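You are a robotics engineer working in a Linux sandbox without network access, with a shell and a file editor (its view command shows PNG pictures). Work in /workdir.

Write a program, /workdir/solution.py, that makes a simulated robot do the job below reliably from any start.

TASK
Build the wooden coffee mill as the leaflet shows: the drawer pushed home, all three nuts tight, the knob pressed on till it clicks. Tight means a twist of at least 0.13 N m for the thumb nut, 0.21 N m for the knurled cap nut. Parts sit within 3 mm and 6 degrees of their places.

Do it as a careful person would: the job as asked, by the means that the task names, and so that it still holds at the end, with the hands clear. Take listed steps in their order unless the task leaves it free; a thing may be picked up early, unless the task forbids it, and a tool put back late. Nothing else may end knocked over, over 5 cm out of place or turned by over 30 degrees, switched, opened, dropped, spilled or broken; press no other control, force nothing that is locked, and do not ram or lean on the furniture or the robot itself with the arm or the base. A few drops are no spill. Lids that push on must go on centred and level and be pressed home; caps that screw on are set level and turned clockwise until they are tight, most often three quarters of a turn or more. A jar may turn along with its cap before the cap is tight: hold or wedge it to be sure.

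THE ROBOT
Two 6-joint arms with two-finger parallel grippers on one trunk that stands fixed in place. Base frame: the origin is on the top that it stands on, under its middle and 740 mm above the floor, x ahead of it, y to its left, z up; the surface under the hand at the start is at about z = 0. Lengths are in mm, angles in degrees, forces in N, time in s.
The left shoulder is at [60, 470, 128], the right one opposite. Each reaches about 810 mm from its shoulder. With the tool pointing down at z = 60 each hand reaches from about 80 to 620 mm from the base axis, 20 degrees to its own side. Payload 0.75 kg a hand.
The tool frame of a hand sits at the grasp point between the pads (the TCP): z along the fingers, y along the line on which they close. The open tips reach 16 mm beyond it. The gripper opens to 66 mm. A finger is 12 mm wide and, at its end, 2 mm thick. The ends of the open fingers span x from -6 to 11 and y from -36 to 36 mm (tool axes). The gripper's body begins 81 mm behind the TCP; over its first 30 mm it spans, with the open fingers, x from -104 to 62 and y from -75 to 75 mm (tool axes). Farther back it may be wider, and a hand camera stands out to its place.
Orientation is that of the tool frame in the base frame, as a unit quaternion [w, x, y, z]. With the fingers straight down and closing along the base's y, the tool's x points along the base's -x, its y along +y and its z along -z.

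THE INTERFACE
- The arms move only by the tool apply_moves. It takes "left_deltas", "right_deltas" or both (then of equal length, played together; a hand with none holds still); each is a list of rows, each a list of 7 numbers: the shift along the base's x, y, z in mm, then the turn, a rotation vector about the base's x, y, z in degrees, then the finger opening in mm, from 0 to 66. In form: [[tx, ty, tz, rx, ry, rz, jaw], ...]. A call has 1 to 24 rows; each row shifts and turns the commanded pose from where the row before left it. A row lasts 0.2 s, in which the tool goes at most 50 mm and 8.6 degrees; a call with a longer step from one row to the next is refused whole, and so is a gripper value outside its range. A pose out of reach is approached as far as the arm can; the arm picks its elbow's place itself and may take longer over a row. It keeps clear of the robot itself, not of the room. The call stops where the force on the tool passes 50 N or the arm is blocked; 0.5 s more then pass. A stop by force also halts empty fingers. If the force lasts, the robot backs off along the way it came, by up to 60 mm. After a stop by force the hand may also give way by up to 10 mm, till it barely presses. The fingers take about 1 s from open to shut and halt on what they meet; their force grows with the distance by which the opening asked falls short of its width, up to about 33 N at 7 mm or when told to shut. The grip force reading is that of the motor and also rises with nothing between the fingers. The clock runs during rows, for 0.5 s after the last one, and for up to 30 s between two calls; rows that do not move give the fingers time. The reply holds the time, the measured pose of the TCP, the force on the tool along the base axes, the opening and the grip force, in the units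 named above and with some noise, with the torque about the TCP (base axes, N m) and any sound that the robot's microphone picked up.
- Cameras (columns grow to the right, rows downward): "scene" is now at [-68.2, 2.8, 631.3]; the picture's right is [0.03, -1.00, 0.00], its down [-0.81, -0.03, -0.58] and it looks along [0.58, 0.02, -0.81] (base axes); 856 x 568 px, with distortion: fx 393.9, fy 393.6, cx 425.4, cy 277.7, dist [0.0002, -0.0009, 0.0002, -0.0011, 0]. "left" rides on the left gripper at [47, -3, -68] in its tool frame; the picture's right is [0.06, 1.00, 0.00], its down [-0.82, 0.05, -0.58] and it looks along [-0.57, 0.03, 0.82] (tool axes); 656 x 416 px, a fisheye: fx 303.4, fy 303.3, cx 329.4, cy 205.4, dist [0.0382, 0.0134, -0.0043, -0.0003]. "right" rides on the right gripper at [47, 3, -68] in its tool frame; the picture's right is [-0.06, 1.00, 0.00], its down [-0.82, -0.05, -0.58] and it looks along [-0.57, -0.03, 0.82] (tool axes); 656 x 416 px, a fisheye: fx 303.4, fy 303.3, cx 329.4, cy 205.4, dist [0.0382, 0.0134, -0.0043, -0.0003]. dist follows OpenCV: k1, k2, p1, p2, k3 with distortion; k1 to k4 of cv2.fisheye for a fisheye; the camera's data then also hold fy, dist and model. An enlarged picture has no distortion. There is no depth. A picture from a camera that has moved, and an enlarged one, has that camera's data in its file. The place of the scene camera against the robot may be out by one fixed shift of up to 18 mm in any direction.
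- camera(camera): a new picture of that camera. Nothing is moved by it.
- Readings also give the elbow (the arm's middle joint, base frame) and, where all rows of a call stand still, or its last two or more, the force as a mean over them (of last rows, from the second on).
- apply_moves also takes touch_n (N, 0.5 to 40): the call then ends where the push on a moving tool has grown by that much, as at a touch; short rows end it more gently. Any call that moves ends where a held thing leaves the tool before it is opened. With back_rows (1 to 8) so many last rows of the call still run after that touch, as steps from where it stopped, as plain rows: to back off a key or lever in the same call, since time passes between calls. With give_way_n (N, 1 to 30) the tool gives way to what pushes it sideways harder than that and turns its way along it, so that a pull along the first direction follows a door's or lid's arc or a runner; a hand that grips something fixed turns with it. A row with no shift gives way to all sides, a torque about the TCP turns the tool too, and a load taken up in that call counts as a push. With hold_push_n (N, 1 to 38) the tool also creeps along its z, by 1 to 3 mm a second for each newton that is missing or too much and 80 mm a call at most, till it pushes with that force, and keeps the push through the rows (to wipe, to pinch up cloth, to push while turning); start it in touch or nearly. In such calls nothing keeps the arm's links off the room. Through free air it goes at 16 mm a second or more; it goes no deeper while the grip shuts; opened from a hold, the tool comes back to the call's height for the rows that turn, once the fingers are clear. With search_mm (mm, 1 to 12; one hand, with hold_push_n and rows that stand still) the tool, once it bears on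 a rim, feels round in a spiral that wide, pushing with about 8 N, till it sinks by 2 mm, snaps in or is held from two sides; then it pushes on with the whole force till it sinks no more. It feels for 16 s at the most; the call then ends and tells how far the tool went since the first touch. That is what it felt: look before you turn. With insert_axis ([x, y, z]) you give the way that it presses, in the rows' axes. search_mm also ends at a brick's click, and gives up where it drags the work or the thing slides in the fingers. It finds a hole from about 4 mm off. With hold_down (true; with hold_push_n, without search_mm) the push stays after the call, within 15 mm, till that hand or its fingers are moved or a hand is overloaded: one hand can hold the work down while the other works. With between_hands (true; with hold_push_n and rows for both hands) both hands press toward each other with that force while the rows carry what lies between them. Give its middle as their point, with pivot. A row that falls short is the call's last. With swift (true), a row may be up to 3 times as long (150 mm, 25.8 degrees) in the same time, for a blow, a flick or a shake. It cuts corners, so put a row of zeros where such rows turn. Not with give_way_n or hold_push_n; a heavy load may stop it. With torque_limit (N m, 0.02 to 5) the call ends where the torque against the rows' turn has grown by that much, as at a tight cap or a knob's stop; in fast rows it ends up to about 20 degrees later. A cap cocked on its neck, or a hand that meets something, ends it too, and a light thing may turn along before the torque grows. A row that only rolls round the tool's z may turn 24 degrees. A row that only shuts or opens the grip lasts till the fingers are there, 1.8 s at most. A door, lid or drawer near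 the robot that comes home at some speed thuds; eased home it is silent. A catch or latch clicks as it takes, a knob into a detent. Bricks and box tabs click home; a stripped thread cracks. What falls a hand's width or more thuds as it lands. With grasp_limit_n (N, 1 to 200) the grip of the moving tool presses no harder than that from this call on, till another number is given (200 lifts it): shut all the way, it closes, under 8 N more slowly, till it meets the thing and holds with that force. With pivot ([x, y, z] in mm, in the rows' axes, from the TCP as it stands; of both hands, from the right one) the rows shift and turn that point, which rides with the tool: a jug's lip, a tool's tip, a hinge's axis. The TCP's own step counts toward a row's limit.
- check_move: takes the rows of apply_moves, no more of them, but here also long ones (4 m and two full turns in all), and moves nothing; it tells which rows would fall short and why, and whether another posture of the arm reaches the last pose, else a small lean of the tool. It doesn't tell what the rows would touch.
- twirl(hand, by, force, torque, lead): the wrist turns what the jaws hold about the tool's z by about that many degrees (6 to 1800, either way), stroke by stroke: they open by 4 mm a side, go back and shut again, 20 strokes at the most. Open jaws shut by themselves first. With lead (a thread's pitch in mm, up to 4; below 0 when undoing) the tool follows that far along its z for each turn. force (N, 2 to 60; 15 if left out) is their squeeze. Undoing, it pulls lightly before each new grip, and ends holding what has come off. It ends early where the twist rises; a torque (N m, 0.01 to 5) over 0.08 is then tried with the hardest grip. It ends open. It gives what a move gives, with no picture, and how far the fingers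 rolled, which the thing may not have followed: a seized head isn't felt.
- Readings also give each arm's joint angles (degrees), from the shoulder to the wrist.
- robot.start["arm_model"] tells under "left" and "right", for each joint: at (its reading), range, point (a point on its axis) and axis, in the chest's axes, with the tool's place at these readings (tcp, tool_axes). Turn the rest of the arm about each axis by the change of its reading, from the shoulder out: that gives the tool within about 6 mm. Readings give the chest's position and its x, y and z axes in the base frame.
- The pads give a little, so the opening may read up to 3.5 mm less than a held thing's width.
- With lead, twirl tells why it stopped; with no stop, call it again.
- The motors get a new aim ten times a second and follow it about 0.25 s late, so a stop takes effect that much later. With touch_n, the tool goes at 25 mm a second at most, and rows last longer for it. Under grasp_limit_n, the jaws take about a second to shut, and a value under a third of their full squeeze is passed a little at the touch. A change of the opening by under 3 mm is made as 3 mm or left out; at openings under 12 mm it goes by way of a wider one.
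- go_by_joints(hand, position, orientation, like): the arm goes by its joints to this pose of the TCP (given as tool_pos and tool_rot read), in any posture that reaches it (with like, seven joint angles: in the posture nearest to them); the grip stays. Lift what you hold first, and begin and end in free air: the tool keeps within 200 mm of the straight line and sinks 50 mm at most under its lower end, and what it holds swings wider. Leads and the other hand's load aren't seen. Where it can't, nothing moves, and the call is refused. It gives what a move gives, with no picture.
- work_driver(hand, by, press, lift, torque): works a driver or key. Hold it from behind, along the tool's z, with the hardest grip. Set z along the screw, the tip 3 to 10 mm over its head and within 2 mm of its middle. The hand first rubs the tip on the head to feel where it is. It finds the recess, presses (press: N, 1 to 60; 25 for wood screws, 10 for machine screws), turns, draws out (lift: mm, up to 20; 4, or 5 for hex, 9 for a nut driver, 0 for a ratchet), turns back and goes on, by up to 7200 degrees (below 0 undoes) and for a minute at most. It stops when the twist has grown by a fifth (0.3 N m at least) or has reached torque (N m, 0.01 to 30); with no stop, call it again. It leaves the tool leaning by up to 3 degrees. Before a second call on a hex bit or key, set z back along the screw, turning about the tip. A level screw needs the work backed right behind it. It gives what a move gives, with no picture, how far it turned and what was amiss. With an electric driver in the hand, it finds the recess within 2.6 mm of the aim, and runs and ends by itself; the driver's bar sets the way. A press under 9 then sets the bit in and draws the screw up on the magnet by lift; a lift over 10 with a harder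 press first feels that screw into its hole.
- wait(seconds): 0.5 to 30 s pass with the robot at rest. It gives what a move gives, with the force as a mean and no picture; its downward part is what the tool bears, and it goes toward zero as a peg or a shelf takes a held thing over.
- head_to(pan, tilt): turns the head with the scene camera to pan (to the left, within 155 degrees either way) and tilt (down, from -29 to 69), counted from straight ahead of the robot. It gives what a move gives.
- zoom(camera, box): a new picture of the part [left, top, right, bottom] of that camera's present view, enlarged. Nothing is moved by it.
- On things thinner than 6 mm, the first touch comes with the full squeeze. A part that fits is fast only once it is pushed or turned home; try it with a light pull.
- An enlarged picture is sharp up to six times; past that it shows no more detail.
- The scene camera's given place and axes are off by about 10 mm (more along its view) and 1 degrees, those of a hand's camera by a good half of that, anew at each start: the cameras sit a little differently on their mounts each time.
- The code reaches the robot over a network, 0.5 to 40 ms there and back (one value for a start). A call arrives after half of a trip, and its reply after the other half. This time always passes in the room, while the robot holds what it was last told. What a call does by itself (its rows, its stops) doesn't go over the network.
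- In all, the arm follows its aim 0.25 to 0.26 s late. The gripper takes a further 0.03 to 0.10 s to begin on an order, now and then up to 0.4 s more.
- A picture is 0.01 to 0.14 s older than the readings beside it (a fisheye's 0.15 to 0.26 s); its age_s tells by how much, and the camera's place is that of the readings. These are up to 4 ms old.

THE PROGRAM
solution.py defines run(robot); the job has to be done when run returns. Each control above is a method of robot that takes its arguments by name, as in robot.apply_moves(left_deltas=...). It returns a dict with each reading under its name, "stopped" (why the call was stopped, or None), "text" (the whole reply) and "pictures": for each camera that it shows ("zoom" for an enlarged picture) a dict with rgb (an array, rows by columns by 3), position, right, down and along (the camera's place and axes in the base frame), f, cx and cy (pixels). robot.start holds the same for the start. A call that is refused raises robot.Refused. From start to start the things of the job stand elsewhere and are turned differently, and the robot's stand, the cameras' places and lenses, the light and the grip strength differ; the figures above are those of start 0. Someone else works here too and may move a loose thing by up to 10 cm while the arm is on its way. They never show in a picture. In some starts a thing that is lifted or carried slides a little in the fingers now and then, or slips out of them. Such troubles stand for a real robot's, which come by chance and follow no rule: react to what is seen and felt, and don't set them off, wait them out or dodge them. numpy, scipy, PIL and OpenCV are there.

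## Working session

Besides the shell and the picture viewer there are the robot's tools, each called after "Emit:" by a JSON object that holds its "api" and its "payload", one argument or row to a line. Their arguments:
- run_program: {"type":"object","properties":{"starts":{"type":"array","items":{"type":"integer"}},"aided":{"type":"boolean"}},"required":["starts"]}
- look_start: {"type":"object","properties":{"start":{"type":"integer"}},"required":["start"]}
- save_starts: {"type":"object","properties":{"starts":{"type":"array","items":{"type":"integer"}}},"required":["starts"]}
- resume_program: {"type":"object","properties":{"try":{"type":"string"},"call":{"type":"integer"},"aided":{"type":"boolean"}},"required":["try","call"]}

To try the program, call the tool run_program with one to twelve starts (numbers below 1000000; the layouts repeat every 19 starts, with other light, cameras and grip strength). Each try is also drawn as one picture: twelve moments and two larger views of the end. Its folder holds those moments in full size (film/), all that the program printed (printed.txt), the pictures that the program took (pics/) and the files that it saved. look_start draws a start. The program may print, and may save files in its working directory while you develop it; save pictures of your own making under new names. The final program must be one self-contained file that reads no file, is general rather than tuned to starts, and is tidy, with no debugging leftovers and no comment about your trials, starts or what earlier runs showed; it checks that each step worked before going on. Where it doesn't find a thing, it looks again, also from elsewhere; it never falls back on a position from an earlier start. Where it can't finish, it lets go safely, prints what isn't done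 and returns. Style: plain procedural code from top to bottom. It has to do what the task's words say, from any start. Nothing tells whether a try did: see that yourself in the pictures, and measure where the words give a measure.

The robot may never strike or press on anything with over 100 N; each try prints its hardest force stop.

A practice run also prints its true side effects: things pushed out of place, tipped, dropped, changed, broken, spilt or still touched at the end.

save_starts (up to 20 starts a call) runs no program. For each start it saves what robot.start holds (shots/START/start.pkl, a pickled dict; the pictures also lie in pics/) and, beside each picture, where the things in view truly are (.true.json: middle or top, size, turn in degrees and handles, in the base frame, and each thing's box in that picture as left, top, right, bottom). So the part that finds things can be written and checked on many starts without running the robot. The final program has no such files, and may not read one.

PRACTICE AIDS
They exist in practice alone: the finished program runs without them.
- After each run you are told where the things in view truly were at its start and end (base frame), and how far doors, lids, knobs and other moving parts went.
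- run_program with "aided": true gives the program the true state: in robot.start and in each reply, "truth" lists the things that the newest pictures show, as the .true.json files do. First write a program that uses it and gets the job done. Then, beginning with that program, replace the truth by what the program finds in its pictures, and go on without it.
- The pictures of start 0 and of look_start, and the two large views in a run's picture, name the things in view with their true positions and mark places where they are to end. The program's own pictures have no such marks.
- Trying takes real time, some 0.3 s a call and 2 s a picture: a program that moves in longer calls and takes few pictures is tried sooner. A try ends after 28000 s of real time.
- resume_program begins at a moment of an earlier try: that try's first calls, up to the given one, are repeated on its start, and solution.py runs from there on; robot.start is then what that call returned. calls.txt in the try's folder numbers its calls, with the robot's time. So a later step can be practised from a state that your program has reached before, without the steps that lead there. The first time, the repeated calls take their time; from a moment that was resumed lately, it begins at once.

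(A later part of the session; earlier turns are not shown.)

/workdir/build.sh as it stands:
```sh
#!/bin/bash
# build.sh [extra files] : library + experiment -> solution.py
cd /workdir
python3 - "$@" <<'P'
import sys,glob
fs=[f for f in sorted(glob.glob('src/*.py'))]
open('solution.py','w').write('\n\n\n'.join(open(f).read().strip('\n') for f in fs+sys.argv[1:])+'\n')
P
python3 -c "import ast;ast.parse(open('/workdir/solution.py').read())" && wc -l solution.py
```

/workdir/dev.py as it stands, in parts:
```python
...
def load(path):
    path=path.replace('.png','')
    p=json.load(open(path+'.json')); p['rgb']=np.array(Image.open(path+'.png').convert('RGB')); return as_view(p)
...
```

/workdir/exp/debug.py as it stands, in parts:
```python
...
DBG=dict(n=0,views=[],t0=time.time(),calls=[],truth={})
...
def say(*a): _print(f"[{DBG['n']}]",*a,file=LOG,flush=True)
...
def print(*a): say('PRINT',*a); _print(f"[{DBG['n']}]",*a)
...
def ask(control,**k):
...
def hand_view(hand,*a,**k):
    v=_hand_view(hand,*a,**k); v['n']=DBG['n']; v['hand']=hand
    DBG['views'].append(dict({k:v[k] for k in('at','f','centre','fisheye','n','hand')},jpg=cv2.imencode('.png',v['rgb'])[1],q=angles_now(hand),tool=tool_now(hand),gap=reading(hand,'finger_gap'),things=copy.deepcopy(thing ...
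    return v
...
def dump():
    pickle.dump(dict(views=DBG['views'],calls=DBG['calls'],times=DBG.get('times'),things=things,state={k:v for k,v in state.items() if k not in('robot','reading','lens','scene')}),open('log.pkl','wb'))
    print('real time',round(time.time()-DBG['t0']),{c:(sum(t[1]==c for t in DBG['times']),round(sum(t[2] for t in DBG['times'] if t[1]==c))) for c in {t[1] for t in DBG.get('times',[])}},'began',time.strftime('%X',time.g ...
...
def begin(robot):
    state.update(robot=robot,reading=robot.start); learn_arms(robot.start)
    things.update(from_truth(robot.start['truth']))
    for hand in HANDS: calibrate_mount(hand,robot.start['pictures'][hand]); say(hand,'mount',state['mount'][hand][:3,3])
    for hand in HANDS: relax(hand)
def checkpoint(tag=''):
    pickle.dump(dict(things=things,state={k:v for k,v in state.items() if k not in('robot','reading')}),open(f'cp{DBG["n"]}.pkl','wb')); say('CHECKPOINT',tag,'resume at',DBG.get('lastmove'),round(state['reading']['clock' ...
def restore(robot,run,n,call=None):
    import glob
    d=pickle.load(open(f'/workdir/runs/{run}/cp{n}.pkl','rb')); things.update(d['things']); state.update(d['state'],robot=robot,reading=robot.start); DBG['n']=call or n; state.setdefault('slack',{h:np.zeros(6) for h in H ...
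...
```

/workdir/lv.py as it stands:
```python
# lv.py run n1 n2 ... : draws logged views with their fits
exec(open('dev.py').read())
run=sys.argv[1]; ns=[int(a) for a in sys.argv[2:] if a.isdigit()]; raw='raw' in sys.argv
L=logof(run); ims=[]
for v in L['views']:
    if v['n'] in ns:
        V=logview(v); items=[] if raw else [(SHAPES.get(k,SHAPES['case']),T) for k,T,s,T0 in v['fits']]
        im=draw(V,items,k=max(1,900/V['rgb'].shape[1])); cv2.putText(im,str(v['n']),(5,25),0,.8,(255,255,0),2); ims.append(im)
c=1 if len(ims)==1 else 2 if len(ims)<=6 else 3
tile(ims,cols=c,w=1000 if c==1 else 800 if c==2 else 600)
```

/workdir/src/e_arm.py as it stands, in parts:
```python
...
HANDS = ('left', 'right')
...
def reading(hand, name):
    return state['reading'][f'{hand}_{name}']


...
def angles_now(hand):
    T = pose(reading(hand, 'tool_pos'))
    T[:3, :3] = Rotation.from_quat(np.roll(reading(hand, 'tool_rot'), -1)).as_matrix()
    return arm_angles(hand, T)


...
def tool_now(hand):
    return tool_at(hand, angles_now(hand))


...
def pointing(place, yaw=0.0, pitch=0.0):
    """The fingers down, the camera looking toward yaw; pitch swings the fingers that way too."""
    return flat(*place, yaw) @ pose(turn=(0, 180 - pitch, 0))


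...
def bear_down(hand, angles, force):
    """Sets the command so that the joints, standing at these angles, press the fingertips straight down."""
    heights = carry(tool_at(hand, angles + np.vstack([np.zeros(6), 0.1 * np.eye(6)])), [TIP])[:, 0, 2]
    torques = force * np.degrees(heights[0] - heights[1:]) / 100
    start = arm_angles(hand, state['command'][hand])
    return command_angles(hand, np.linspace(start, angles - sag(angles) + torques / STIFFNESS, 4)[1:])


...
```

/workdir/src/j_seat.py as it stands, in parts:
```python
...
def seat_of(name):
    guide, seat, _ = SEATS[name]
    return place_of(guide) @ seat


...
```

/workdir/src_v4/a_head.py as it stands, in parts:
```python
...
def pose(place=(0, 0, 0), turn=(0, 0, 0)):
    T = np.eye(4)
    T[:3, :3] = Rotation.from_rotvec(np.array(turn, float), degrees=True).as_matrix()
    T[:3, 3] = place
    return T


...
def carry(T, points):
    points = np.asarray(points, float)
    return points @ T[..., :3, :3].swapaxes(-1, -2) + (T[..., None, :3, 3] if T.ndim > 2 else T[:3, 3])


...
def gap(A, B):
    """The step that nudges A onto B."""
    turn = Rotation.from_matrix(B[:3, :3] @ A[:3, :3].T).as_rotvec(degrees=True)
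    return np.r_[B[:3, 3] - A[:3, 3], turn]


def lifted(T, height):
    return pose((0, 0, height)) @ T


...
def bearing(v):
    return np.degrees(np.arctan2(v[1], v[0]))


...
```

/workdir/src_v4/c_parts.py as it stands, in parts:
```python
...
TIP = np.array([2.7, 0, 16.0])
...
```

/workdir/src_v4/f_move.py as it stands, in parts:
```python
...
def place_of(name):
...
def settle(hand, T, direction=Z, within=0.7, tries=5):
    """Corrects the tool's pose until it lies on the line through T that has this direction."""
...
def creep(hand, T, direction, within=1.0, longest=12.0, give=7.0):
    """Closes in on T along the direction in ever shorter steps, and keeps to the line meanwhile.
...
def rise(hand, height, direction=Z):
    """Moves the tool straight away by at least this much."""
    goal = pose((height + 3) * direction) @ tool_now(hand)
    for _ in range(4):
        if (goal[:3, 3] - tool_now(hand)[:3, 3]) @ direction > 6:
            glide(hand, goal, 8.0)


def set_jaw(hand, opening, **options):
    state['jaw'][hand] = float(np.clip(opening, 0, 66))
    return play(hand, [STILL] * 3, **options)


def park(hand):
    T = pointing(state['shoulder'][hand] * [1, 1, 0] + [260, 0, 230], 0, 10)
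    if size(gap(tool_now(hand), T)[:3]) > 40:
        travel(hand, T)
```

```bash
cd /workdir && grep "  move" runs/027_start10/log.txt | cut -c1-210 | tail -16; python3 - <<'E'
import pickle
d=pickle.load(open('/workdir/runs/027_start10/log.pkl','rb'))
ks=set()
for n,c,k,r in d['calls']: ks|=set(r)
print(ks)
E
python3 lv.py 27_10 592 604 611
```

```text
[585]   move right 5 cmd [ 4.94  3.22 37.09] got [ 0.75  0.71 29.86] at [ 301.62 -323.37   50.99] F [ 0.3 -0.3 -6.9] gap 28.5 
[587]   move right 23 cmd [-104.13  206.59  201.36] got [-100.19  211.65  205.87] at [ 201.43 -111.73  256.86] F [1.7 3.1 4.4] gap 28.5 
[590]   move right 5 cmd [ -3.57   1.92 -13.56] got [ -3.76   1.97 -13.33] at [ 197.67 -109.76  243.53] F [1.8 2.  3.8] gap 28.5 
[591]   move right 4 cmd [-0.16  0.05 -4.  ] got [-0.46 -0.73 -3.73] at [ 197.21 -110.49  239.79] F [0.5 0.4 4.9] gap 28.5 
[594]   move right 4 cmd [1.71 3.91 3.33] got [-0.25  2.35 -1.66] at [ 196.96 -108.14  238.14] F [-2.8 -4.3 -3. ] gap 28.5 
[595]   move right 3 cmd [-0.47 -3.36 -8.65] got [-0.82 -1.14 -4.03] at [ 196.15 -109.28  234.11] F [-1.2 -2.9 -0.4] gap 28.5 
[596]   move right 2 cmd [0.91 0.33 0.74] got [ 0.95  1.03 -0.16] at [ 197.1  -108.25  233.95] F [0.7 3.1 3.5] gap 28.5 
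[597]   move right 5 cmd [ 0.24 -0.38 -6.47] got [ 1.47 -1.02 -3.33] at [ 198.57 -109.27  230.62] F [1.8 0.9 5.4] gap 28.5 
[598]   move right 5 cmd [-2.66  0.94 -6.  ] got [-2.38  0.09 -6.67] at [ 196.18 -109.18  223.95] F [0.5 0.2 3.8] gap 28.5 
[599]   move right 5 cmd [ 2.34 -0.08 -5.62] got [ 0.87  0.79 -5.59] at [ 197.05 -108.38  218.36] F [ 0.4 -0.6  5.4] gap 28.5 
[600]   move right 3 cmd [ 0.12 -0.41 -2.46] got [ 2.5  -0.35 -0.82] at [ 199.55 -108.73  217.54] F [-0.4 -0.8  4.9] gap 28.5 
[601]   move right 4 cmd [-3.54 -0.17 -1.08] got [ 0.5  -0.03 -0.54] at [ 200.06 -108.76  217.  ] F [6.1 1.1 7.9] gap 28.5 
[602]   move right 4 cmd [-3.94  0.03 -3.77] got [-0.92 -0.32 -0.16] at [ 199.14 -109.08  216.85] F [ 3.  -2.7  8.8] gap 28.5 
[607]   move right 3 cmd [0. 0. 0.] got [-0.16 -0.91 -0.98] at [ 199.49 -110.31  215.74] F [-1.5 -2.1 -3. ] gap 37.6 
[608]   move right 7 cmd [ -3.14 -30.49  35.09] got [ -3.02 -29.36  30.31] at [ 196.47 -139.67  246.05] F [ 1.   2.1 -6.1] gap 37.6 
[610]   move right 10 cmd [-0.1  34.43  5.56] got [ 4.41 37.05 17.24] at [ 200.88 -102.61  263.29] F [1.  2.6 4.8] gap 37.6 
{'3.77 times; it has an f, cx and cy of its own', "right joints allow a turn about the tool's z of", 'right_tool_pos', 'left_ft_torque', 'left_grip_force', 'right_grip_force', '3.34 times; it has an f, cx and cy of its own', '4.03 times; it has an f, cx and cy of its own', 'left_mean force', '3.62 times; it has an f, cx and cy of its own', 'right_elbow', 'clock', 'right_ft_force', 'chest axes', 'left_finger_gap', 'taken', 'chest position', 'left_ft_force', 'right_mean force', 'left_tool_pos', '4.61 times; it has an f, cx and cy of its own', 'left_elbow', 'left_tool_rot', 'right_ft_torque', 'right_joint angles', 'head pan, tilt', '2.30 times; it has an f, cx and cy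 of its own', 'right_tool_rot', '2.97 times; it has an f, cx and cy of its own', 'stopped', 'left_joint angles', 'right_finger_gap'}
```

View /workdir/m.png

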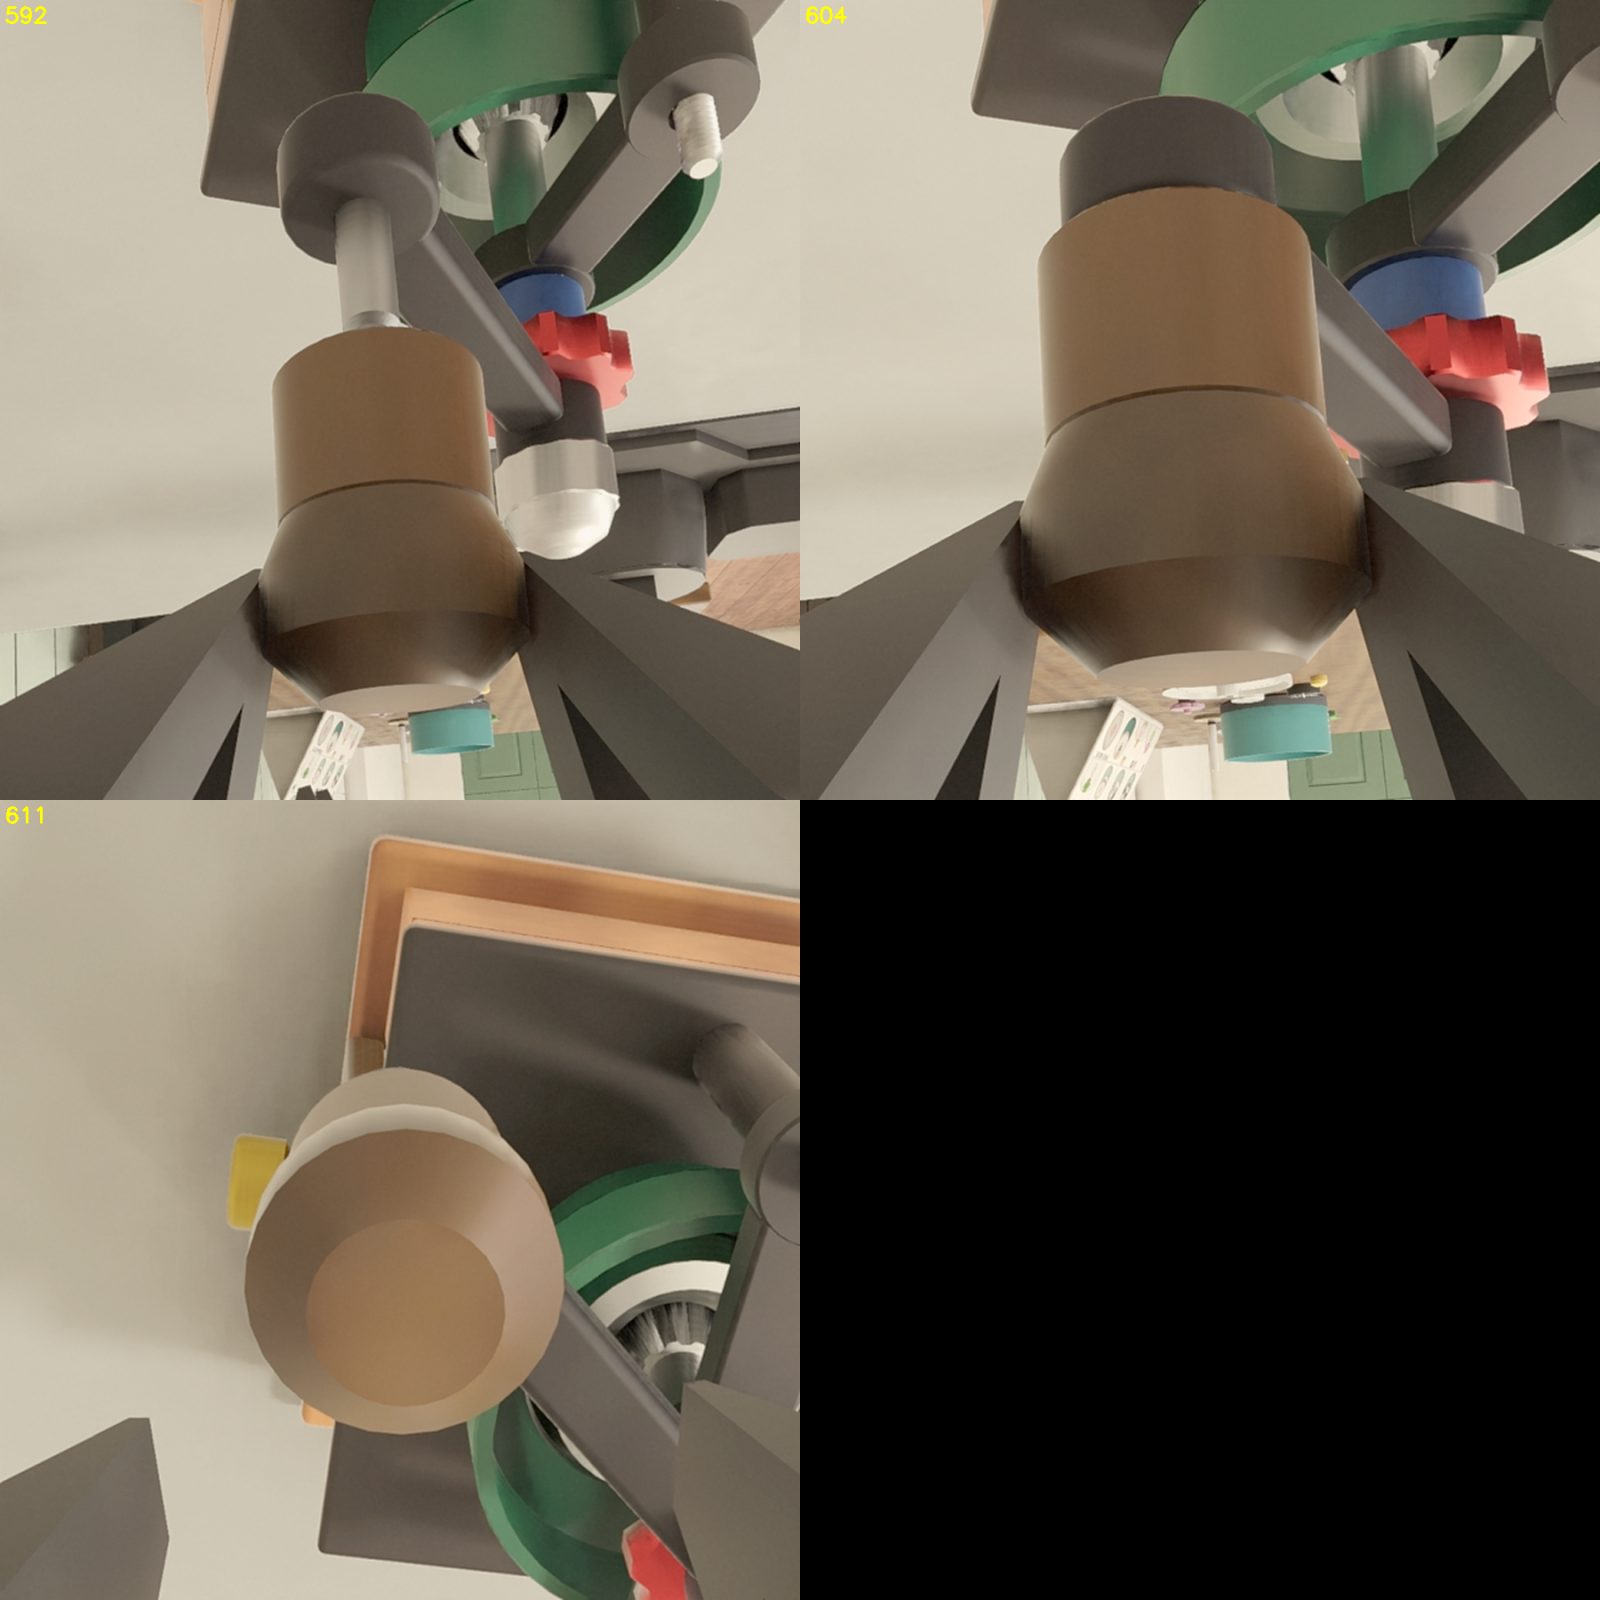

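```bash
cd /workdir && cat > exp/e24.py <<'E'
def tr(*names): return [(t['name'],t['centre'],t['yaw'],t.get('tilt')) for t in DBG['truth'].values() if t['name'] in names]
def run(robot):
  try:
    restore(robot,'027_start10',612,610); hand='right'
    T=pointing(carry(seat_of('knob'),38.2*Z)*0.5+carry(place_of('knob'),35*Z)*0.5,bearing(-tool_now(hand)[:3,0]))@pose(-TIP)
    set_jaw(hand,0)
    creep(hand,lifted(T,5),-Z,2); settle(hand,lifted(T,5))
    creep(hand,lifted(T,-5),-Z,give=3.0)
    q0=angles_now(hand); T0=tool_now(hand); say('contact',gap(T,T0),q0)
    for f in (4,8,12,16,20,24,28,32,36,0):
        r=bear_down(hand,q0,f); hand_view(hand)
        say('f',f,'dq',angles_now(hand)-q0,'dT',gap(T0,tool_now(hand)),reading(hand,'ft_force'),reading(hand,'ft_torque'),tr('crank knob','mill case'))
    rise(hand,30)
  finally: checkpoint(); dump()
E
./build.sh exp/debug.py exp/e24.py
```

```text
1800 solution.py
```

Emit:
{"api": "resume_program", "payload": {
  "try": "027_start10",
  "call": 610,
  "aided": true
}}

```text
start 10: the program ran to its end; ended at 948 s after 33 calls; force stops 0; side effects: none; picture: runs/028_start10/film.png
truly, at the start (base frame, mm): mill case middle [193.0, -47.0, 76.0], turned 76.0 degrees; burr shaft middle [232.0, 91.0, 54.0], turned 86.0 degrees; ring burr middle [426.0, -20.0, 7.0], turned -87.0 degrees; mill hopper middle [380.0, 266.0, 23.0], turned 154.0 degrees; bearing bridge middle [102.0, 219.0, 3.0], turned 105.0 degrees; nylon collar middle [344.0, -29.0, 4.0], turned -71.0 degrees; notched wheel middle [300.0, 104.0, 2.0], turned 150.0 degrees; mill crank middle [322.0, -252.0, 10.0], turned -165.0 degrees; mill drawer middle [171.0, -256.0, 18.0], turned -106.0 degrees; thumb nut middle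 [353.0, 23.0, 4.0], turned -173.0 degrees; thumb nut middle [215.0, 183.0, 4.0], turned -17.0 degrees; knurled cap nut middle [511.0, -290.0, 7.0], turned 146.0 degrees; crank knob middle [285.0, -335.0, 12.0], turned -141.0 degrees; shaft block middle [392.0, 105.0, 25.0], turned -88.0 degrees; leaflet middle [583.0, -27.0, 130.0], turned -84.0 degrees
truly, at the end (base frame, mm): mill case middle [165.0, -28.0, 76.0], turned 64.0 degrees; burr shaft middle [165.0, -28.0, 134.0], turned -74.0 degrees; ring burr middle [165.0, -28.0, 95.0], turned -116.0 degrees; mill hopper middle [164.0, -28.0, 103.0], turned -2.0 degrees; bearing bridge middle [165.0, -28.0, 139.0], turned 64.0 degrees; notched wheel middle [166.0, -29.0, 161.0], turned 167.0 degrees; mill crank middle [182.0, -65.0, 179.0], turned -66.0 degrees; mill drawer middle [186.0, -39.0, 30.0], turned 64.0 degrees; thumb nut middle [353.0, 23.0, 4.0], turned -173.0 degrees; thumb nut middle [187.0, 17.0, 150.0], turned 118.0 degrees; knurled cap nut middle [166.0, -29.0, 190.0], turned -103.0 degrees; crank knob middle [198.0, -102.0, 194.0], turned -95.0 degrees; shaft block middle [392.0, 105.0, 25.0], turned -88.0 degrees; leaflet middle [584.0, -27.0, 130.0], turned -84.0 degrees
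[643] real time 150 {'apply_moves': (22, 51), 'camera': (10, 10), 'go_by_joints': (1, 2)} began 08:54:23
```

```bash
cd /workdir && cat runs/028_start10/log.txt | cut -c1-290 | tail -60
```

```text
[611]   move right 3 cmd [0. 0. 0.] got [ 0.5  -0.6  -0.77] at [ 201.28 -103.21  262.42] F [-1.5 -4.2 -0.9] gap 0.0 
[612]   move right 5 cmd [  0.12   4.4  -15.44] got [  0.17   3.65 -12.97] at [201.45 -99.56 249.45] F [0.7 2.1 4.7] gap 0.0 
[613]   move right 5 cmd [ 0.45 -3.56 -0.79] got [  0.03  -0.66 -11.37] at [ 201.48 -100.22  238.07] F [ 5.2 12.7  4.5] gap 0.0 
[614]   move right 3 cmd [ 1.14  0.37 -4.43] got [ 1.01 -0.91 -1.87] at [ 202.48 -101.13  236.2 ] F [1.2 5.  0.9] gap 0.0 
[615]   move right 2 cmd [-1.9   3.08  0.12] got [-1.2  -0.1  -0.22] at [ 201.28 -101.23  235.98] F [-2.4 -6.1 -5.9] gap 0.0 
[616]   move right 2 cmd [ 2.32  3.07 -0.68] got [-0.12  2.12  1.69] at [201.17 -99.11 237.67] F [-3.2 -9.5 -4.8] gap 0.0 
[617]   move right 2 cmd [ 1.26 -2.19 -1.45] got [ 1.29 -0.53 -1.03] at [202.46 -99.64 236.64] F [-4.2 -9.4 -5.9] gap 0.0 
[618]   move right 2 cmd [-2.94 -3.37  0.51] got [ 0.4  -0.1  -1.67] at [202.86 -99.74 234.97] F [4.5 9.9 5.1] gap 0.0 
[619]   move right 2 cmd [-1.54 -1.46  3.28] got [-0.98 -1.3   0.6 ] at [ 201.88 -101.04  235.56] F [ 4.1 12.2  3.1] gap 0.0 
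[620]   move right 5 cmd [ 0.05  1.05 -7.3 ] got [-0.19 -0.51 -3.07] at [ 201.69 -101.55  232.49] F [4.8 9.8 8.3] gap 0.0 
[621]   move right 5 cmd [  0.03   3.68 -12.91] got [ 1.19  0.69 -0.88] at [ 202.88 -100.86  231.61] F [ 1.5  0.5 15.5] gap 0.0 
[622] contact [ 2.04 -1.08  1.39  0.77 -0.45  0.  ] [68.15 17.54 70.2   2.23 91.75 -7.3 ]
[623]   move right 4 cmd [ 0.74 -0.78 -3.35] got [0.3  0.1  0.01] at [ 204.08 -101.27  232.22] F [0.8 1.1 3.9] gap 0.0 
[624] f 4 dq [-0.01 -0.03  0.03 -0.06 -0.1  -0.1 ] dT [ 0.3   0.1   0.01  0.07 -0.09  0.09] [0.8, 1.1, 3.9] [0.06, 0.07, 0.03] [('mill case', [165.0, -28.0, 76.0], 64.0, 0), ('crank knob', [199.0, -102.0, 195.0], -95.0, 1)]
[625]   move right 4 cmd [-0.18 -0.31 -3.93] got [-0.2  0.   0. ] at [ 203.88 -101.27  232.22] F [ 0.2 -1.4  4.6] gap 0.0 
[626] f 8 dq [ 0.02 -0.04  0.05 -0.06 -0.11 -0.07] dT [ 0.1   0.1   0.01  0.07 -0.09  0.09] [0.2, -1.4, 4.6] [0.25, -0.06, 0.0] [('mill case', [165.0, -28.0, 76.0], 64.0, 0), ('crank knob', [199.0, -102.0, 195.0], -95.0, 1)]
[627]   move right 4 cmd [-0.19 -0.34 -3.92] got [-0.1  -0.51 -0.41] at [ 203.79 -101.78  231.81] F [-1.  -3.1  8.1] gap 0.0 
[628] f 12 dq [-0.02 -0.08  0.18 -0.   -0.1  -0.12] dT [ 0.   -0.41 -0.4  -0.   -0.    0.09] [-1.0, -3.1, 8.1] [0.21, -0.21, -0.04] [('mill case', [165.0, -28.0, 76.0], 64.0, 0), ('crank knob', [199.0, -102.0, 194.0], -95.0, 1)]
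[629]   move right 4 cmd [-0.21 -0.38 -3.9 ] got [-0.1  -0.3  -0.19] at [ 203.69 -102.07  231.62] F [ 0.9  2.6 16.1] gap 0.0 
[630] f 16 dq [ 0.03 -0.1   0.24 -0.1  -0.08 -0.07] dT [-0.09 -0.7  -0.59 -0.09 -0.07  0.1 ] [0.9, 2.6, 16.1] [-0.09, 0.02, -0.01] [('mill case', [165.0, -28.0, 76.0], 64.0, 0), ('crank knob', [199.0, -103.0, 194.0], -95.0, 2)]
[631] TEXT heard: snap
[631]   move right 4 cmd [-0.22 -0.42 -3.89] got [ 0.3  -0.01 -0.81] at [ 203.99 -102.08  230.81] F [ 0.2 -0.7 15.4] gap 0.0 
[632] f 20 dq [-0.04 -0.01  0.28 -0.04 -0.11 -0.14] dT [ 0.2  -0.71 -1.4  -0.17  0.02  0.1 ] [0.2, -0.7, 15.4] [0.25, -0.13, 0.01] [('mill case', [165.0, -28.0, 76.0], 64.0, 0), ('crank knob', [199.0, -103.0, 193.0], -95.0, 2)]
[633]   move right 4 cmd [-0.24 -0.46 -3.87] got [-0.2 -0.2 -0.1] at [ 203.79 -102.28  230.72] F [-0.7 -3.2 17.5] gap 0.0 
[634] f 24 dq [-0.01  0.04  0.23 -0.08  0.04  0.06] dT [ 0.01 -0.91 -1.5  -0.32  0.04 -0.07] [-0.7, -3.2, 17.5] [0.22, -0.3, -0.04] [('mill case', [165.0, -28.0, 76.0], 64.0, 0), ('crank knob', [199.0, -103.0, 193.0], -95.0, 2)]
[635]   move right 4 cmd [-0.25 -0.49 -3.86] got [-0.  -0.  -0.1] at [ 203.79 -102.28  230.62] F [ 1.3  1.5 25.1] gap 0.0 
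[636] f 28 dq [-0.01  0.04  0.25 -0.08  0.02  0.06] dT [ 0.01 -0.91 -1.6  -0.32  0.04 -0.07] [1.3, 1.5, 25.1] [0.12, -0.07, 0.03] [('mill case', [165.0, -28.0, 76.0], 64.0, 0), ('crank knob', [199.0, -103.0, 193.0], -95.0, 2)]
[637]   move right 4 cmd [-0.27 -0.53 -3.84] got [-0.1 -0.2 -0.1] at [ 203.69 -102.48  230.52] F [-2.4 -7.1 23.5] gap 0.0 
[638] f 32 dq [-0.   -0.01  0.33 -0.08 -0.01  0.15] dT [-0.09 -1.11 -1.7  -0.32  0.04 -0.15] [-2.4, -7.1, 23.5] [0.2, -0.2, 0.01] [('mill case', [165.0, -28.0, 76.0], 64.0, 0), ('crank knob', [199.0, -103.0, 193.0], -95.0, 2)]
[639]   move right 4 cmd [-0.28 -0.57 -3.83] got [ 0.1  -0.11 -0.11] at [ 203.79 -102.59  230.4 ] F [-0.9 -5.2 28.4] gap 0.0 
[640] f 36 dq [-0.05  0.05  0.28 -0.03  0.08  0.17] dT [ 0.01 -1.21 -1.81 -0.39  0.13 -0.23] [-0.9, -5.2, 28.4] [0.12, -0.34, 0.01] [('mill case', [165.0, -28.0, 76.0], 64.0, 0), ('crank knob', [199.0, -103.0, 193.0], -95.0, 2)]
[641]   move right 4 cmd [ 1.99  3.77 34.99] got [-0.1   0.51  0.61] at [ 203.69 -102.08  231.01] F [-0.9 -2.  -0.6] gap 0.0 
[642] f 0 dq [-0.   -0.04  0.28 -0.04 -0.09  0.22] dT [-0.09 -0.71 -1.2  -0.16  0.02 -0.22] [-0.9, -2.0, -0.6] [-0.08, 0.08, 0.04] [('mill case', [165.0, -28.0, 76.0], 64.0, 0), ('crank knob', [199.0, -103.0, 193.0], -95.0, 1)]
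[643]   move right 6 cmd [ 0.54  1.08 30.88] got [ 0.06  1.78 34.13] at [ 203.75 -100.3   265.14] F [-4.2 -9.8 -6.8] gap 0.0 
[643] CHECKPOINT  resume at 643 947.8
[643] PRINT real time 150 {'apply_moves': (22, 51), 'camera': (10, 10), 'go_by_joints': (1, 2)} began 08:54:23
```

```bash
cd /workdir
cat > exp/e25.py <<'E'
def run(robot):
    begin(robot)
    for hand in HANDS: park(hand)
    ask('head_to',pan=0,tilt=64)
    r=ask('camera',camera='scene'); out=dict(whole=r['pictures']['scene'],zooms=[],pans=[])
    for j in range(4):
        for i in range(4):
            b=[max(0,i*214-6),max(0,j*142-4),min(856,i*214+220),min(568,j*142+146)]
            out['zooms'].append(ask('zoom',camera='scene',box=b)['pictures']['zoom'])
    for pan in (-140,-70,70,140):
        ask('head_to',pan=pan,tilt=55); out['pans'].append(ask('camera',camera='scene')['pictures']['scene'])
    for p in [out['whole']]+out['zooms']+out['pans']: p['rgb']=cv2.imencode('.png',np.asarray(p['rgb']))[1]
    out['truth']=r['truth']; pickle.dump(out,open('scene.pkl','wb'))
    ask('head_to',pan=0,tilt=-29)
E
./build.sh exp/debug.py exp/e25.py; df -h /workdir | tail -1; du -sh runs
```

```text
1800 solution.py
/dev/vda        252G  5.6G   76G   7% /
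4.0G	runs
```

Emit:
{"api": "run_program", "payload": {
  "starts": [0,1,2,3,4,5,6,7,8,9],
  "aided": true
}}

```text
start 0: the program ran to its end; ended at 23 s after 33 calls; force stops 0; side effects: none; picture: runs/029_start0/film.png
truly, at the start (base frame, mm): mill case middle [362.0, -84.0, 78.0], turned 114.0 degrees; burr shaft middle [281.0, 112.0, 56.0], turned 138.0 degrees; ring burr middle [194.0, 269.0, 9.0], turned 91.0 degrees; mill hopper middle [511.0, 220.0, 25.0], turned -118.0 degrees; bearing bridge middle [380.0, 194.0, 5.0], turned 107.0 degrees; nylon collar middle [343.0, -357.0, 6.0], turned -111.0 degrees; notched wheel middle [197.0, 53.0, 4.0], turned 173.0 degrees; mill crank middle [176.0, -228.0, 12.0], turned 77.0 degrees; mill drawer middle [504.0, -402.0, 20.0], turned -108.0 degrees; thumb nut middle [388.0, 295.0, 6.0], turned 55.0 degrees; thumb nut middle [515.0, -85.0, 6.0], turned -132.0 degrees; knurled cap nut middle [487.0, -142.0, 9.0], turned 137.0 degrees; crank knob middle [272.0, 50.0, 14.0], turned 156.0 degrees; shaft block middle [452.0, 61.0, 8.0], turned -92.0 degrees; leaflet middle [660.0, -91.0, 132.0], turned -93.0 degrees
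truly, at the end (base frame, mm): mill case middle [362.0, -84.0, 78.0], turned 114.0 degrees; burr shaft middle [281.0, 112.0, 56.0], turned 138.0 degrees; ring burr middle [194.0, 269.0, 9.0], turned 91.0 degrees; mill hopper middle [511.0, 220.0, 25.0], turned -118.0 degrees; bearing bridge middle [380.0, 194.0, 5.0], turned 107.0 degrees; nylon collar middle [343.0, -357.0, 6.0], turned -111.0 degrees; notched wheel middle [197.0, 53.0, 4.0], turned 173.0 degrees; mill crank middle [176.0, -228.0, 12.0], turned 77.0 degrees; mill drawer middle [504.0, -402.0, 20.0], turned -108.0 degrees; thumb nut middle [388.0, 295.0, 6.0], turned 55.0 degrees; thumb nut middle [515.0, -85.0, 6.0], turned -132.0 degrees; knurled cap nut middle [487.0, -142.0, 9.0], turned 137.0 degrees; crank knob middle [272.0, 50.0, 14.0], turned 156.0 degrees

start 1: the program ran to its end; ended at 23 s after 33 calls; force stops 0; side effects: none; picture: runs/029_start1/film.png
truly, at the start (base frame, mm): mill case middle [301.0, -37.0, 73.0], turned -100.0 degrees; burr shaft middle [83.0, 108.0, 50.0], turned -167.0 degrees; ring burr middle [338.0, 248.0, 4.0], turned 170.0 degrees; mill hopper middle [478.0, 229.0, 20.0], turned -78.0 degrees; bearing bridge middle [165.0, -2.0, 0.0], turned 139.0 degrees; nylon collar middle [317.0, 94.0, 1.0], turned -74.0 degrees; notched wheel middle [156.0, -95.0, -1.0], turned 166.0 degrees; mill crank middle [259.0, -141.0, 7.0], turned -177.0 degrees; mill drawer middle [349.0, -273.0, 15.0], turned 1.0 degrees; thumb nut middle [574.0, 317.0, 1.0], turned -109.0 degrees; thumb nut middle [140.0, 198.0, 1.0], turned -82.0 degrees; knurled cap nut middle [134.0, -271.0, 4.0], turned 64.0 degrees; crank knob middle [212.0, -409.0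, 9.0], turned 32.0 degrees; leaflet middle [544.0, -204.0, 127.0], turned -95.0 degrees; shaft block middle [423.0, 77.0, 3.0], turned -100.0 degrees
truly, at the end (base frame, mm): mill case middle [301.0, -37.0, 73.0], turned -100.0 degrees; burr shaft middle [83.0, 108.0, 50.0], turned -167.0 degrees; ring burr middle [338.0, 248.0, 4.0], turned 170.0 degrees; mill hopper middle [478.0, 229.0, 20.0], turned -78.0 degrees; bearing bridge middle [165.0, -2.0, 0.0], turned 139.0 degrees; nylon collar middle [317.0, 94.0, 1.0], turned -74.0 degrees; notched wheel middle [156.0, -95.0, -1.0], turned 166.0 degrees; mill crank middle [259.0, -141.0, 7.0], turned -177.0 degrees; mill drawer middle [349.0, -273.0, 15.0], turned 1.0 degrees; thumb nut middle [574.0, 317.0, 1.0], turned -109.0 degrees; thumb nut middle [140.0, 198.0, 1.0], turned -82.0 degrees; knurled cap nut middle [134.0, -271.0, 4.0], turned 64.0 degrees; crank knob middle [212.0, -409.0, 9.0], turned 32.0 degrees; leaflet middle [544.0, -204.0, 127.0], turned -95.0 degrees

start 2: the program ran to its end; ended at 24 s after 33 calls; force stops 0; side effects: none; picture: runs/029_start2/film.png
truly, at the start (base frame, mm): mill case middle [353.0, 4.0, 73.0], turned -104.0 degrees; burr shaft middle [165.0, 131.0, 50.0], turned -166.0 degrees; ring burr middle [410.0, 223.0, 4.0], turned 71.0 degrees; mill hopper middle [357.0, 414.0, 20.0], turned 90.0 degrees; bearing bridge middle [154.0, -39.0, 0.0], turned 97.0 degrees; nylon collar middle [210.0, 58.0, 1.0], turned -100.0 degrees; notched wheel middle [513.0, 77.0, -1.0], turned -146.0 degrees; mill crank middle [339.0, -300.0, 7.0], turned 158.0 degrees; mill drawer middle [103.0, -203.0, 15.0], turned -112.0 degrees; thumb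 nut middle [534.0, 230.0, 1.0], turned 40.0 degrees; thumb nut middle [348.0, 243.0, 1.0], turned -163.0 degrees; knurled cap nut middle [534.0, -91.0, 4.0], turned -149.0 degrees; crank knob middle [231.0, -362.0, 9.0], turned -105.0 degrees; shaft block middle [431.0, 149.0, 3.0], turned -88.0 degrees; leaflet middle [671.0, 9.0, 127.0], turned -89.0 degrees
truly, at the end (base frame, mm): mill case middle [353.0, 4.0, 73.0], turned -104.0 degrees; burr shaft middle [165.0, 131.0, 50.0], turned -166.0 degrees; ring burr middle [410.0, 223.0, 4.0], turned 71.0 degrees; mill hopper middle [357.0, 414.0, 20.0], turned 90.0 degrees; bearing bridge middle [154.0, -39.0, 0.0], turned 97.0 degrees; nylon collar middle [210.0, 58.0, 1.0], turned -100.0 degrees; notched wheel middle [513.0, 77.0, -1.0], turned -146.0 degrees; mill crank middle [339.0, -300.0, 7.0], turned 158.0 degrees; thumb nut middle [534.0, 230.0, 1.0], turned 40.0 degrees; thumb nut middle [348.0, 243.0, 1.0], turned -163.0 degrees; knurled cap nut middle [534.0, -91.0, 4.0], turned -149.0 degrees; crank knob middle [231.0, -362.0, 9.0], turned -105.0 degrees; shaft block middle [431.0, 149.0, 3.0], turned -88.0 degrees

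start 3: the program ran to its end; ended at 20 s after 33 calls; force stops 0; side effects: none; picture: runs/029_start3/film.png
truly, at the start (base frame, mm): mill case middle [258.0, 25.0, 74.0], turned -90.0 degrees; burr shaft middle [417.0, 13.0, 52.0], turned 77.0 degrees; ring burr middle [237.0, 299.0, 5.0], turned -114.0 degrees; mill hopper middle [137.0, 293.0, 21.0], turned 180.0 degrees; bearing bridge middle [79.0, 187.0, 1.0], turned 23.0 degrees; nylon collar middle [334.0, -123.0, 2.0], turned -49.0 degrees; notched wheel middle [107.0, 61.0, 0.0], turned 146.0 degrees; mill crank middle [257.0, -133.0, 8.0], turned 82.0 degrees; mill drawer middle [71.0, -280.0, 16.0], turned -117.0 degrees; thumb nut middle [335.0, 352.0, 2.0], turned -8.0 degrees; thumb nut middle [448.0, 93.0, 2.0], turned 152.0 degrees; knurled cap nut middle [81.0, -39.0, 5.0], turned -59.0 degrees; crank knob middle [121.0, -104.0, 10.0], turned 164.0 degrees; shaft block middle [346.0, 171.0, 4.0], turned -80.0 degrees
truly, at the end (base frame, mm): mill case middle [258.0, 25.0, 74.0], turned -90.0 degrees; burr shaft middle [417.0, 13.0, 52.0], turned 77.0 degrees; ring burr middle [237.0, 299.0, 5.0], turned -114.0 degrees; mill hopper middle [137.0, 293.0, 21.0], turned 180.0 degrees; bearing bridge middle [79.0, 187.0, 1.0], turned 23.0 degrees; nylon collar middle [334.0, -123.0, 2.0], turned -49.0 degrees; mill crank middle [257.0, -133.0, 8.0], turned 82.0 degrees; thumb nut middle [335.0, 352.0, 2.0], turned -8.0 degrees; thumb nut middle [448.0, 93.0, 2.0], turned 152.0 degrees; shaft block middle [346.0, 171.0, 4.0], turned -80.0 degrees

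start 4: the program ran to its end; ended at 23 s after 33 calls; force stops 0; side effects: none; picture: runs/029_start4/film.png
truly, at the start (base frame, mm): mill case middle [283.0, 98.0, 70.0], turned -109.0 degrees; burr shaft middle [378.0, -143.0, 48.0], turned 95.0 degrees; ring burr middle [350.0, 287.0, 2.0], turned -151.0 degrees; mill hopper middle [502.0, 252.0, 17.0], turned 163.0 degrees; bearing bridge middle [88.0, 93.0, -3.0], turned -30.0 degrees; nylon collar middle [143.0, -343.0, -1.0], turned -37.0 degrees; notched wheel middle [94.0, -219.0, -3.0], turned -13.0 degrees; mill crank middle [316.0, -104.0, 5.0], turned 66.0 degrees; mill drawer middle [459.0, -283.0, 12.0], turned 57.0 degrees; thumb nut middle [512.0, 99.0, -1.0], turned -123.0 degrees; thumb nut middle [267.0, 303.0, -1.0], turned 131.0 degrees; knurled cap nut middle [330.0, -296.0, 2.0], turned -113.0 degrees; crank knob middle [156.0, -136.0, 6.0], turned 92.0 degrees; shaft block middle [443.0, 166.0, 0.0], turned -97.0 degrees; leaflet middle [657.0, 39.0, 125.0], turned -97.0 degrees
truly, at the end (base frame, mm): mill case middle [283.0, 98.0, 70.0], turned -109.0 degrees; burr shaft middle [378.0, -143.0, 48.0], turned 95.0 degrees; ring burr middle [350.0, 287.0, 2.0], turned -151.0 degrees; mill hopper middle [502.0, 252.0, 17.0], turned 163.0 degrees; bearing bridge middle [88.0, 93.0, -3.0], turned -30.0 degrees; notched wheel middle [94.0, -219.0, -3.0], turned -13.0 degrees; mill crank middle [316.0, -104.0, 5.0], turned 66.0 degrees; mill drawer middle [459.0, -283.0, 12.0], turned 57.0 degrees; thumb nut middle [512.0, 99.0, -1.0], turned -123.0 degrees; thumb nut middle [267.0, 303.0, -1.0], turned 131.0 degrees; knurled cap nut middle [330.0, -296.0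, 2.0], turned -113.0 degrees; crank knob middle [156.0, -136.0, 6.0], turned 92.0 degrees; shaft block middle [443.0, 166.0, 0.0], turned -97.0 degrees

start 5: the program ran to its end; ended at 25 s after 33 calls; force stops 0; side effects: none; picture: runs/029_start5/film.png
truly, at the start (base frame, mm): mill case middle [253.0, 22.0, 72.0], turned -92.0 degrees; burr shaft middle [385.0, -27.0, 50.0], turned -30.0 degrees; ring burr middle [180.0, 262.0, 4.0], turned -159.0 degrees; mill hopper middle [310.0, 262.0, 19.0], turned -118.0 degrees; bearing bridge middle [362.0, 335.0, -1.0], turned -12.0 degrees; nylon collar middle [107.0, -90.0, 1.0], turned 6.0 degrees; notched wheel middle [307.0, -210.0, -1.0], turned -23.0 degrees; mill crank middle [132.0, -171.0, 7.0], turned 124.0 degrees; mill drawer middle [210.0, -282.0, 14.0], turned 174.0 degrees; thumb nut middle [149.0, 347.0, 1.0], turned -84.0 degrees; thumb nut middle [349.0, 125.0, 1.0], turned 92.0 degrees; knurled cap nut middle [389.0, -350.0, 4.0], turned -66.0 degrees; crank knob middle [327.0, -313.0, 8.0], turned 160.0 degrees; shaft block middle [401.0, 99.0, 21.0], turned -101.0 degrees; leaflet middle [581.0, -139.0, 127.0], turned -106.0 degrees
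truly, at the end (base frame, mm): mill case middle [253.0, 22.0, 72.0], turned -92.0 degrees; burr shaft middle [385.0, -27.0, 50.0], turned -30.0 degrees; ring burr middle [180.0, 262.0, 4.0], turned -159.0 degrees; mill hopper middle [310.0, 262.0, 19.0], turned -118.0 degrees; bearing bridge middle [362.0, 335.0, -1.0], turned -12.0 degrees; nylon collar middle [107.0, -90.0, 1.0], turned 6.0 degrees; notched wheel middle [307.0, -210.0, -1.0], turned -23.0 degrees; mill crank middle [132.0, -171.0, 7.0], turned 124.0 degrees; mill drawer middle [210.0, -282.0, 14.0], turned 174.0 degrees; thumb nut middle [149.0, 347.0, 1.0], turned -84.0 degrees; thumb nut middle [349.0, 125.0, 1.0], turned 92.0 degrees; knurled cap nut middle [389.0, -350.0, 4.0], turned -66.0 degrees; crank knob middle [327.0, -313.0, 8.0], turned 160.0 degrees; shaft block middle [401.0, 99.0, 21.0], turned -101.0 degrees; leaflet middle [581.0, -139.0, 127.0], turned -106.0 degrees

start 6: the program ran to its end; ended at 24 s after 33 calls; force stops 0; side effects: none; picture: runs/029_start6/film.png
truly, at the start (base frame, mm): mill case middle [310.0, 79.0, 74.0], turned -99.0 degrees; burr shaft middle [451.0, 13.0, 52.0], turned -21.0 degrees; ring burr middle [465.0, 257.0, 6.0], turned 146.0 degrees; mill hopper middle [439.0, 436.0, 21.0], turned -38.0 degrees; bearing bridge middle [209.0, 417.0, 1.0], turned -120.0 degrees; nylon collar middle [142.0, 247.0, 3.0], turned 34.0 degrees; notched wheel middle [409.0, -205.0, 1.0], turned -142.0 degrees; mill crank middle [118.0, -15.0, 9.0], turned 60.0 degrees; mill drawer middle [178.0, -325.0, 16.0], turned -65.0 degrees; thumb nut middle [226.0, 178.0, 3.0], turned 0.0 degrees; thumb nut middle [273.0, 261.0,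 3.0], turned 9.0 degrees; knurled cap nut middle [394.0, -39.0, 6.0], turned 120.0 degrees; crank knob middle [319.0, -74.0, 10.0], turned 148.0 degrees; leaflet middle [607.0, 56.0, 129.0], turned -103.0 degrees; shaft block middle [401.0, 189.0, 4.0], turned -104.0 degrees
truly, at the end (base frame, mm): mill case middle [310.0, 79.0, 74.0], turned -99.0 degrees; burr shaft middle [451.0, 13.0, 52.0], turned -21.0 degrees; ring burr middle [465.0, 257.0, 6.0], turned 146.0 degrees; bearing bridge middle [209.0, 417.0, 1.0], turned -120.0 degrees; nylon collar middle [142.0, 247.0, 3.0], turned 34.0 degrees; notched wheel middle [409.0, -205.0, 1.0], turned -142.0 degrees; mill crank middle [118.0, -15.0, 9.0], turned 60.0 degrees; mill drawer middle [178.0, -325.0, 16.0], turned -65.0 degrees; thumb nut middle [226.0, 178.0, 3.0], turned 0.0 degrees; thumb nut middle [273.0, 261.0, 3.0], turned 9.0 degrees; knurled cap nut middle [394.0, -39.0, 6.0], turned 120.0 degrees; crank knob middle [319.0, -74.0, 10.0], turned 148.0 degrees; shaft block middle [401.0, 189.0, 4.0], turned -104.0 degrees

start 7: the program ran to its end; ended at 23 s after 33 calls; force stops 0; side effects: none; picture: runs/029_start7/film.png
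truly, at the start (base frame, mm): mill case middle [350.0, -44.0, 71.0], turned -98.0 degrees; burr shaft middle [391.0, 167.0, 49.0], turned -159.0 degrees; ring burr middle [432.0, 455.0, 3.0], turned 6.0 degrees; mill hopper middle [427.0, 353.0, 18.0], turned 29.0 degrees; bearing bridge middle [94.0, 228.0, -2.0], turned 80.0 degrees; nylon collar middle [242.0, 44.0, 0.0], turned -44.0 degrees; notched wheel middle [162.0, 77.0, -2.0], turned 102.0 degrees; mill crank middle [341.0, -186.0, 6.0], turned 12.0 degrees; mill drawer middle [158.0, -294.0, 13.0], turned 102.0 degrees; thumb nut middle [488.0, 238.0, 0.0], turned 30.0 degrees; thumb nut middle [610.0, 177.0, 0.0], turned -162.0 degrees; knurled cap nut middle [130.0, -22.0, 3.0], turned 128.0 degrees; crank knob middle [291.0, 166.0, 7.0], turned 106.0 degrees; shaft block middle [459.0, 145.0, 1.0], turned -94.0 degrees; leaflet middle [637.0, -112.0, 126.0], turned -104.0 degrees
truly, at the end (base frame, mm): mill case middle [350.0, -44.0, 71.0], turned -98.0 degrees; burr shaft middle [391.0, 167.0, 49.0], turned -159.0 degrees; ring burr middle [432.0, 455.0, 3.0], turned 6.0 degrees; mill hopper middle [427.0, 353.0, 18.0], turned 29.0 degrees; nylon collar middle [242.0, 44.0, 0.0], turned -44.0 degrees; mill crank middle [341.0, -186.0, 6.0], turned 12.0 degrees; mill drawer middle [158.0, -294.0, 13.0], turned 102.0 degrees; thumb nut middle [488.0, 238.0, 0.0], turned 30.0 degrees; thumb nut middle [610.0, 177.0, 0.0], turned -162.0 degrees; crank knob middle [291.0, 166.0, 7.0], turned 106.0 degrees; shaft block middle [459.0, 145.0, 1.0], turned -94.0 degrees

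start 8: the program ran to its end; ended at 23 s after 33 calls; force stops 0; side effects: none; picture: runs/029_start8/film.png
truly, at the start (base frame, mm): mill case middle [10.0, 131.0, 75.0], turned 93.0 degrees; burr shaft middle [-101.0, 74.0, 53.0], turned -11.0 degrees; ring burr middle [-127.0, 152.0, 7.0], turned -3.0 degrees; mill hopper middle [146.0, -295.0, 22.0], turned -1.0 degrees; bearing bridge middle [36.0, -80.0, 2.0], turned -5.0 degrees; nylon collar middle [226.0, 407.0, 4.0], turned 117.0 degrees; notched wheel middle [104.0, 28.0, 2.0], turned -3.0 degrees; mill crank middle [-63.0, 314.0, 10.0], turned 165.0 degrees; mill drawer middle [179.0, 284.0, 17.0], turned 71.0 degrees; thumb nut middle [229.0, 45.0, 4.0], turned 56.0 degrees; thumb nut middle [185.0, -141.0, 4.0], turned 76.0 degrees; knurled cap nut middle [-168.0, 245.0, 7.0], turned 144.0 degrees; crank knob middle [124.0, 181.0, 11.0], turned 35.0 degrees; shaft block middle [-96.0, -27.0, 5.0], turned 95.0 degrees
truly, at the end (base frame, mm): mill case middle [10.0, 131.0, 75.0], turned 93.0 degrees; bearing bridge middle [36.0, -80.0, 2.0], turned -5.0 degrees; nylon collar middle [226.0, 407.0, 4.0], turned 117.0 degrees; notched wheel middle [104.0, 28.0, 2.0], turned -3.0 degrees; mill drawer middle [179.0, 284.0, 17.0], turned 71.0 degrees; thumb nut middle [229.0, 45.0, 4.0], turned 56.0 degrees; thumb nut middle [185.0, -141.0, 4.0], turned 76.0 degrees; crank knob middle [124.0, 181.0, 11.0], turned 35.0 degrees

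start 9: the program ran to its end; ended at 24 s after 33 calls; force stops 0; side effects: none; picture: runs/029_start9/film.png
truly, at the start (base frame, mm): mill case middle [392.0, 51.0, 76.0], turned 171.0 degrees; burr shaft middle [208.0, 332.0, 53.0], turned -87.0 degrees; ring burr middle [314.0, 450.0, 7.0], turned -11.0 degrees; mill hopper middle [353.0, 314.0, 23.0], turned 166.0 degrees; bearing bridge middle [257.0, 227.0, 3.0], turned 170.0 degrees; nylon collar middle [146.0, 106.0, 4.0], turned 67.0 degrees; notched wheel middle [452.0, -217.0, 2.0], turned 36.0 degrees; mill crank middle [229.0, 81.0, 10.0], turned -35.0 degrees; mill drawer middle [71.0, -265.0, 18.0], turned 170.0 degrees; thumb nut middle [291.0, 518.0, 4.0], turned 13.0 degrees; thumb nut middle [73.0, 132.0, 4.0], turned 102.0 degrees; knurled cap nut middle [292.0, -216.0, 7.0], turned 141.0 degrees; crank knob middle [339.0, -67.0, 12.0], turned -97.0 degrees; shaft block middle [387.0, 188.0, 25.0], turned -89.0 degrees; leaflet middle [607.0, 37.0, 130.0], turned -90.0 degrees
truly, at the end (base frame, mm): mill case middle [392.0, 51.0, 76.0], turned 171.0 degrees; burr shaft middle [208.0, 332.0, 53.0], turned -87.0 degrees; ring burr middle [314.0, 450.0, 7.0], turned -11.0 degrees; mill hopper middle [353.0, 314.0, 23.0], turned 166.0 degrees; bearing bridge middle [257.0, 227.0, 3.0], turned 170.0 degrees; nylon collar middle [146.0, 106.0, 4.0], turned 67.0 degrees; notched wheel middle [452.0, -217.0, 2.0], turned 36.0 degrees; mill crank middle [229.0, 81.0, 10.0], turned -35.0 degrees; thumb nut middle [291.0, 518.0, 4.0], turned 13.0 degrees; thumb nut middle [73.0, 132.0, 4.0], turned 102.0 degrees; knurled cap nut middle [292.0, -216.0, 7.0], turned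 141.0 degrees; crank knob middle [339.0, -67.0, 12.0], turned -97.0 degrees; shaft block middle [387.0, 188.0, 25.0], turned -89.0 degrees
```

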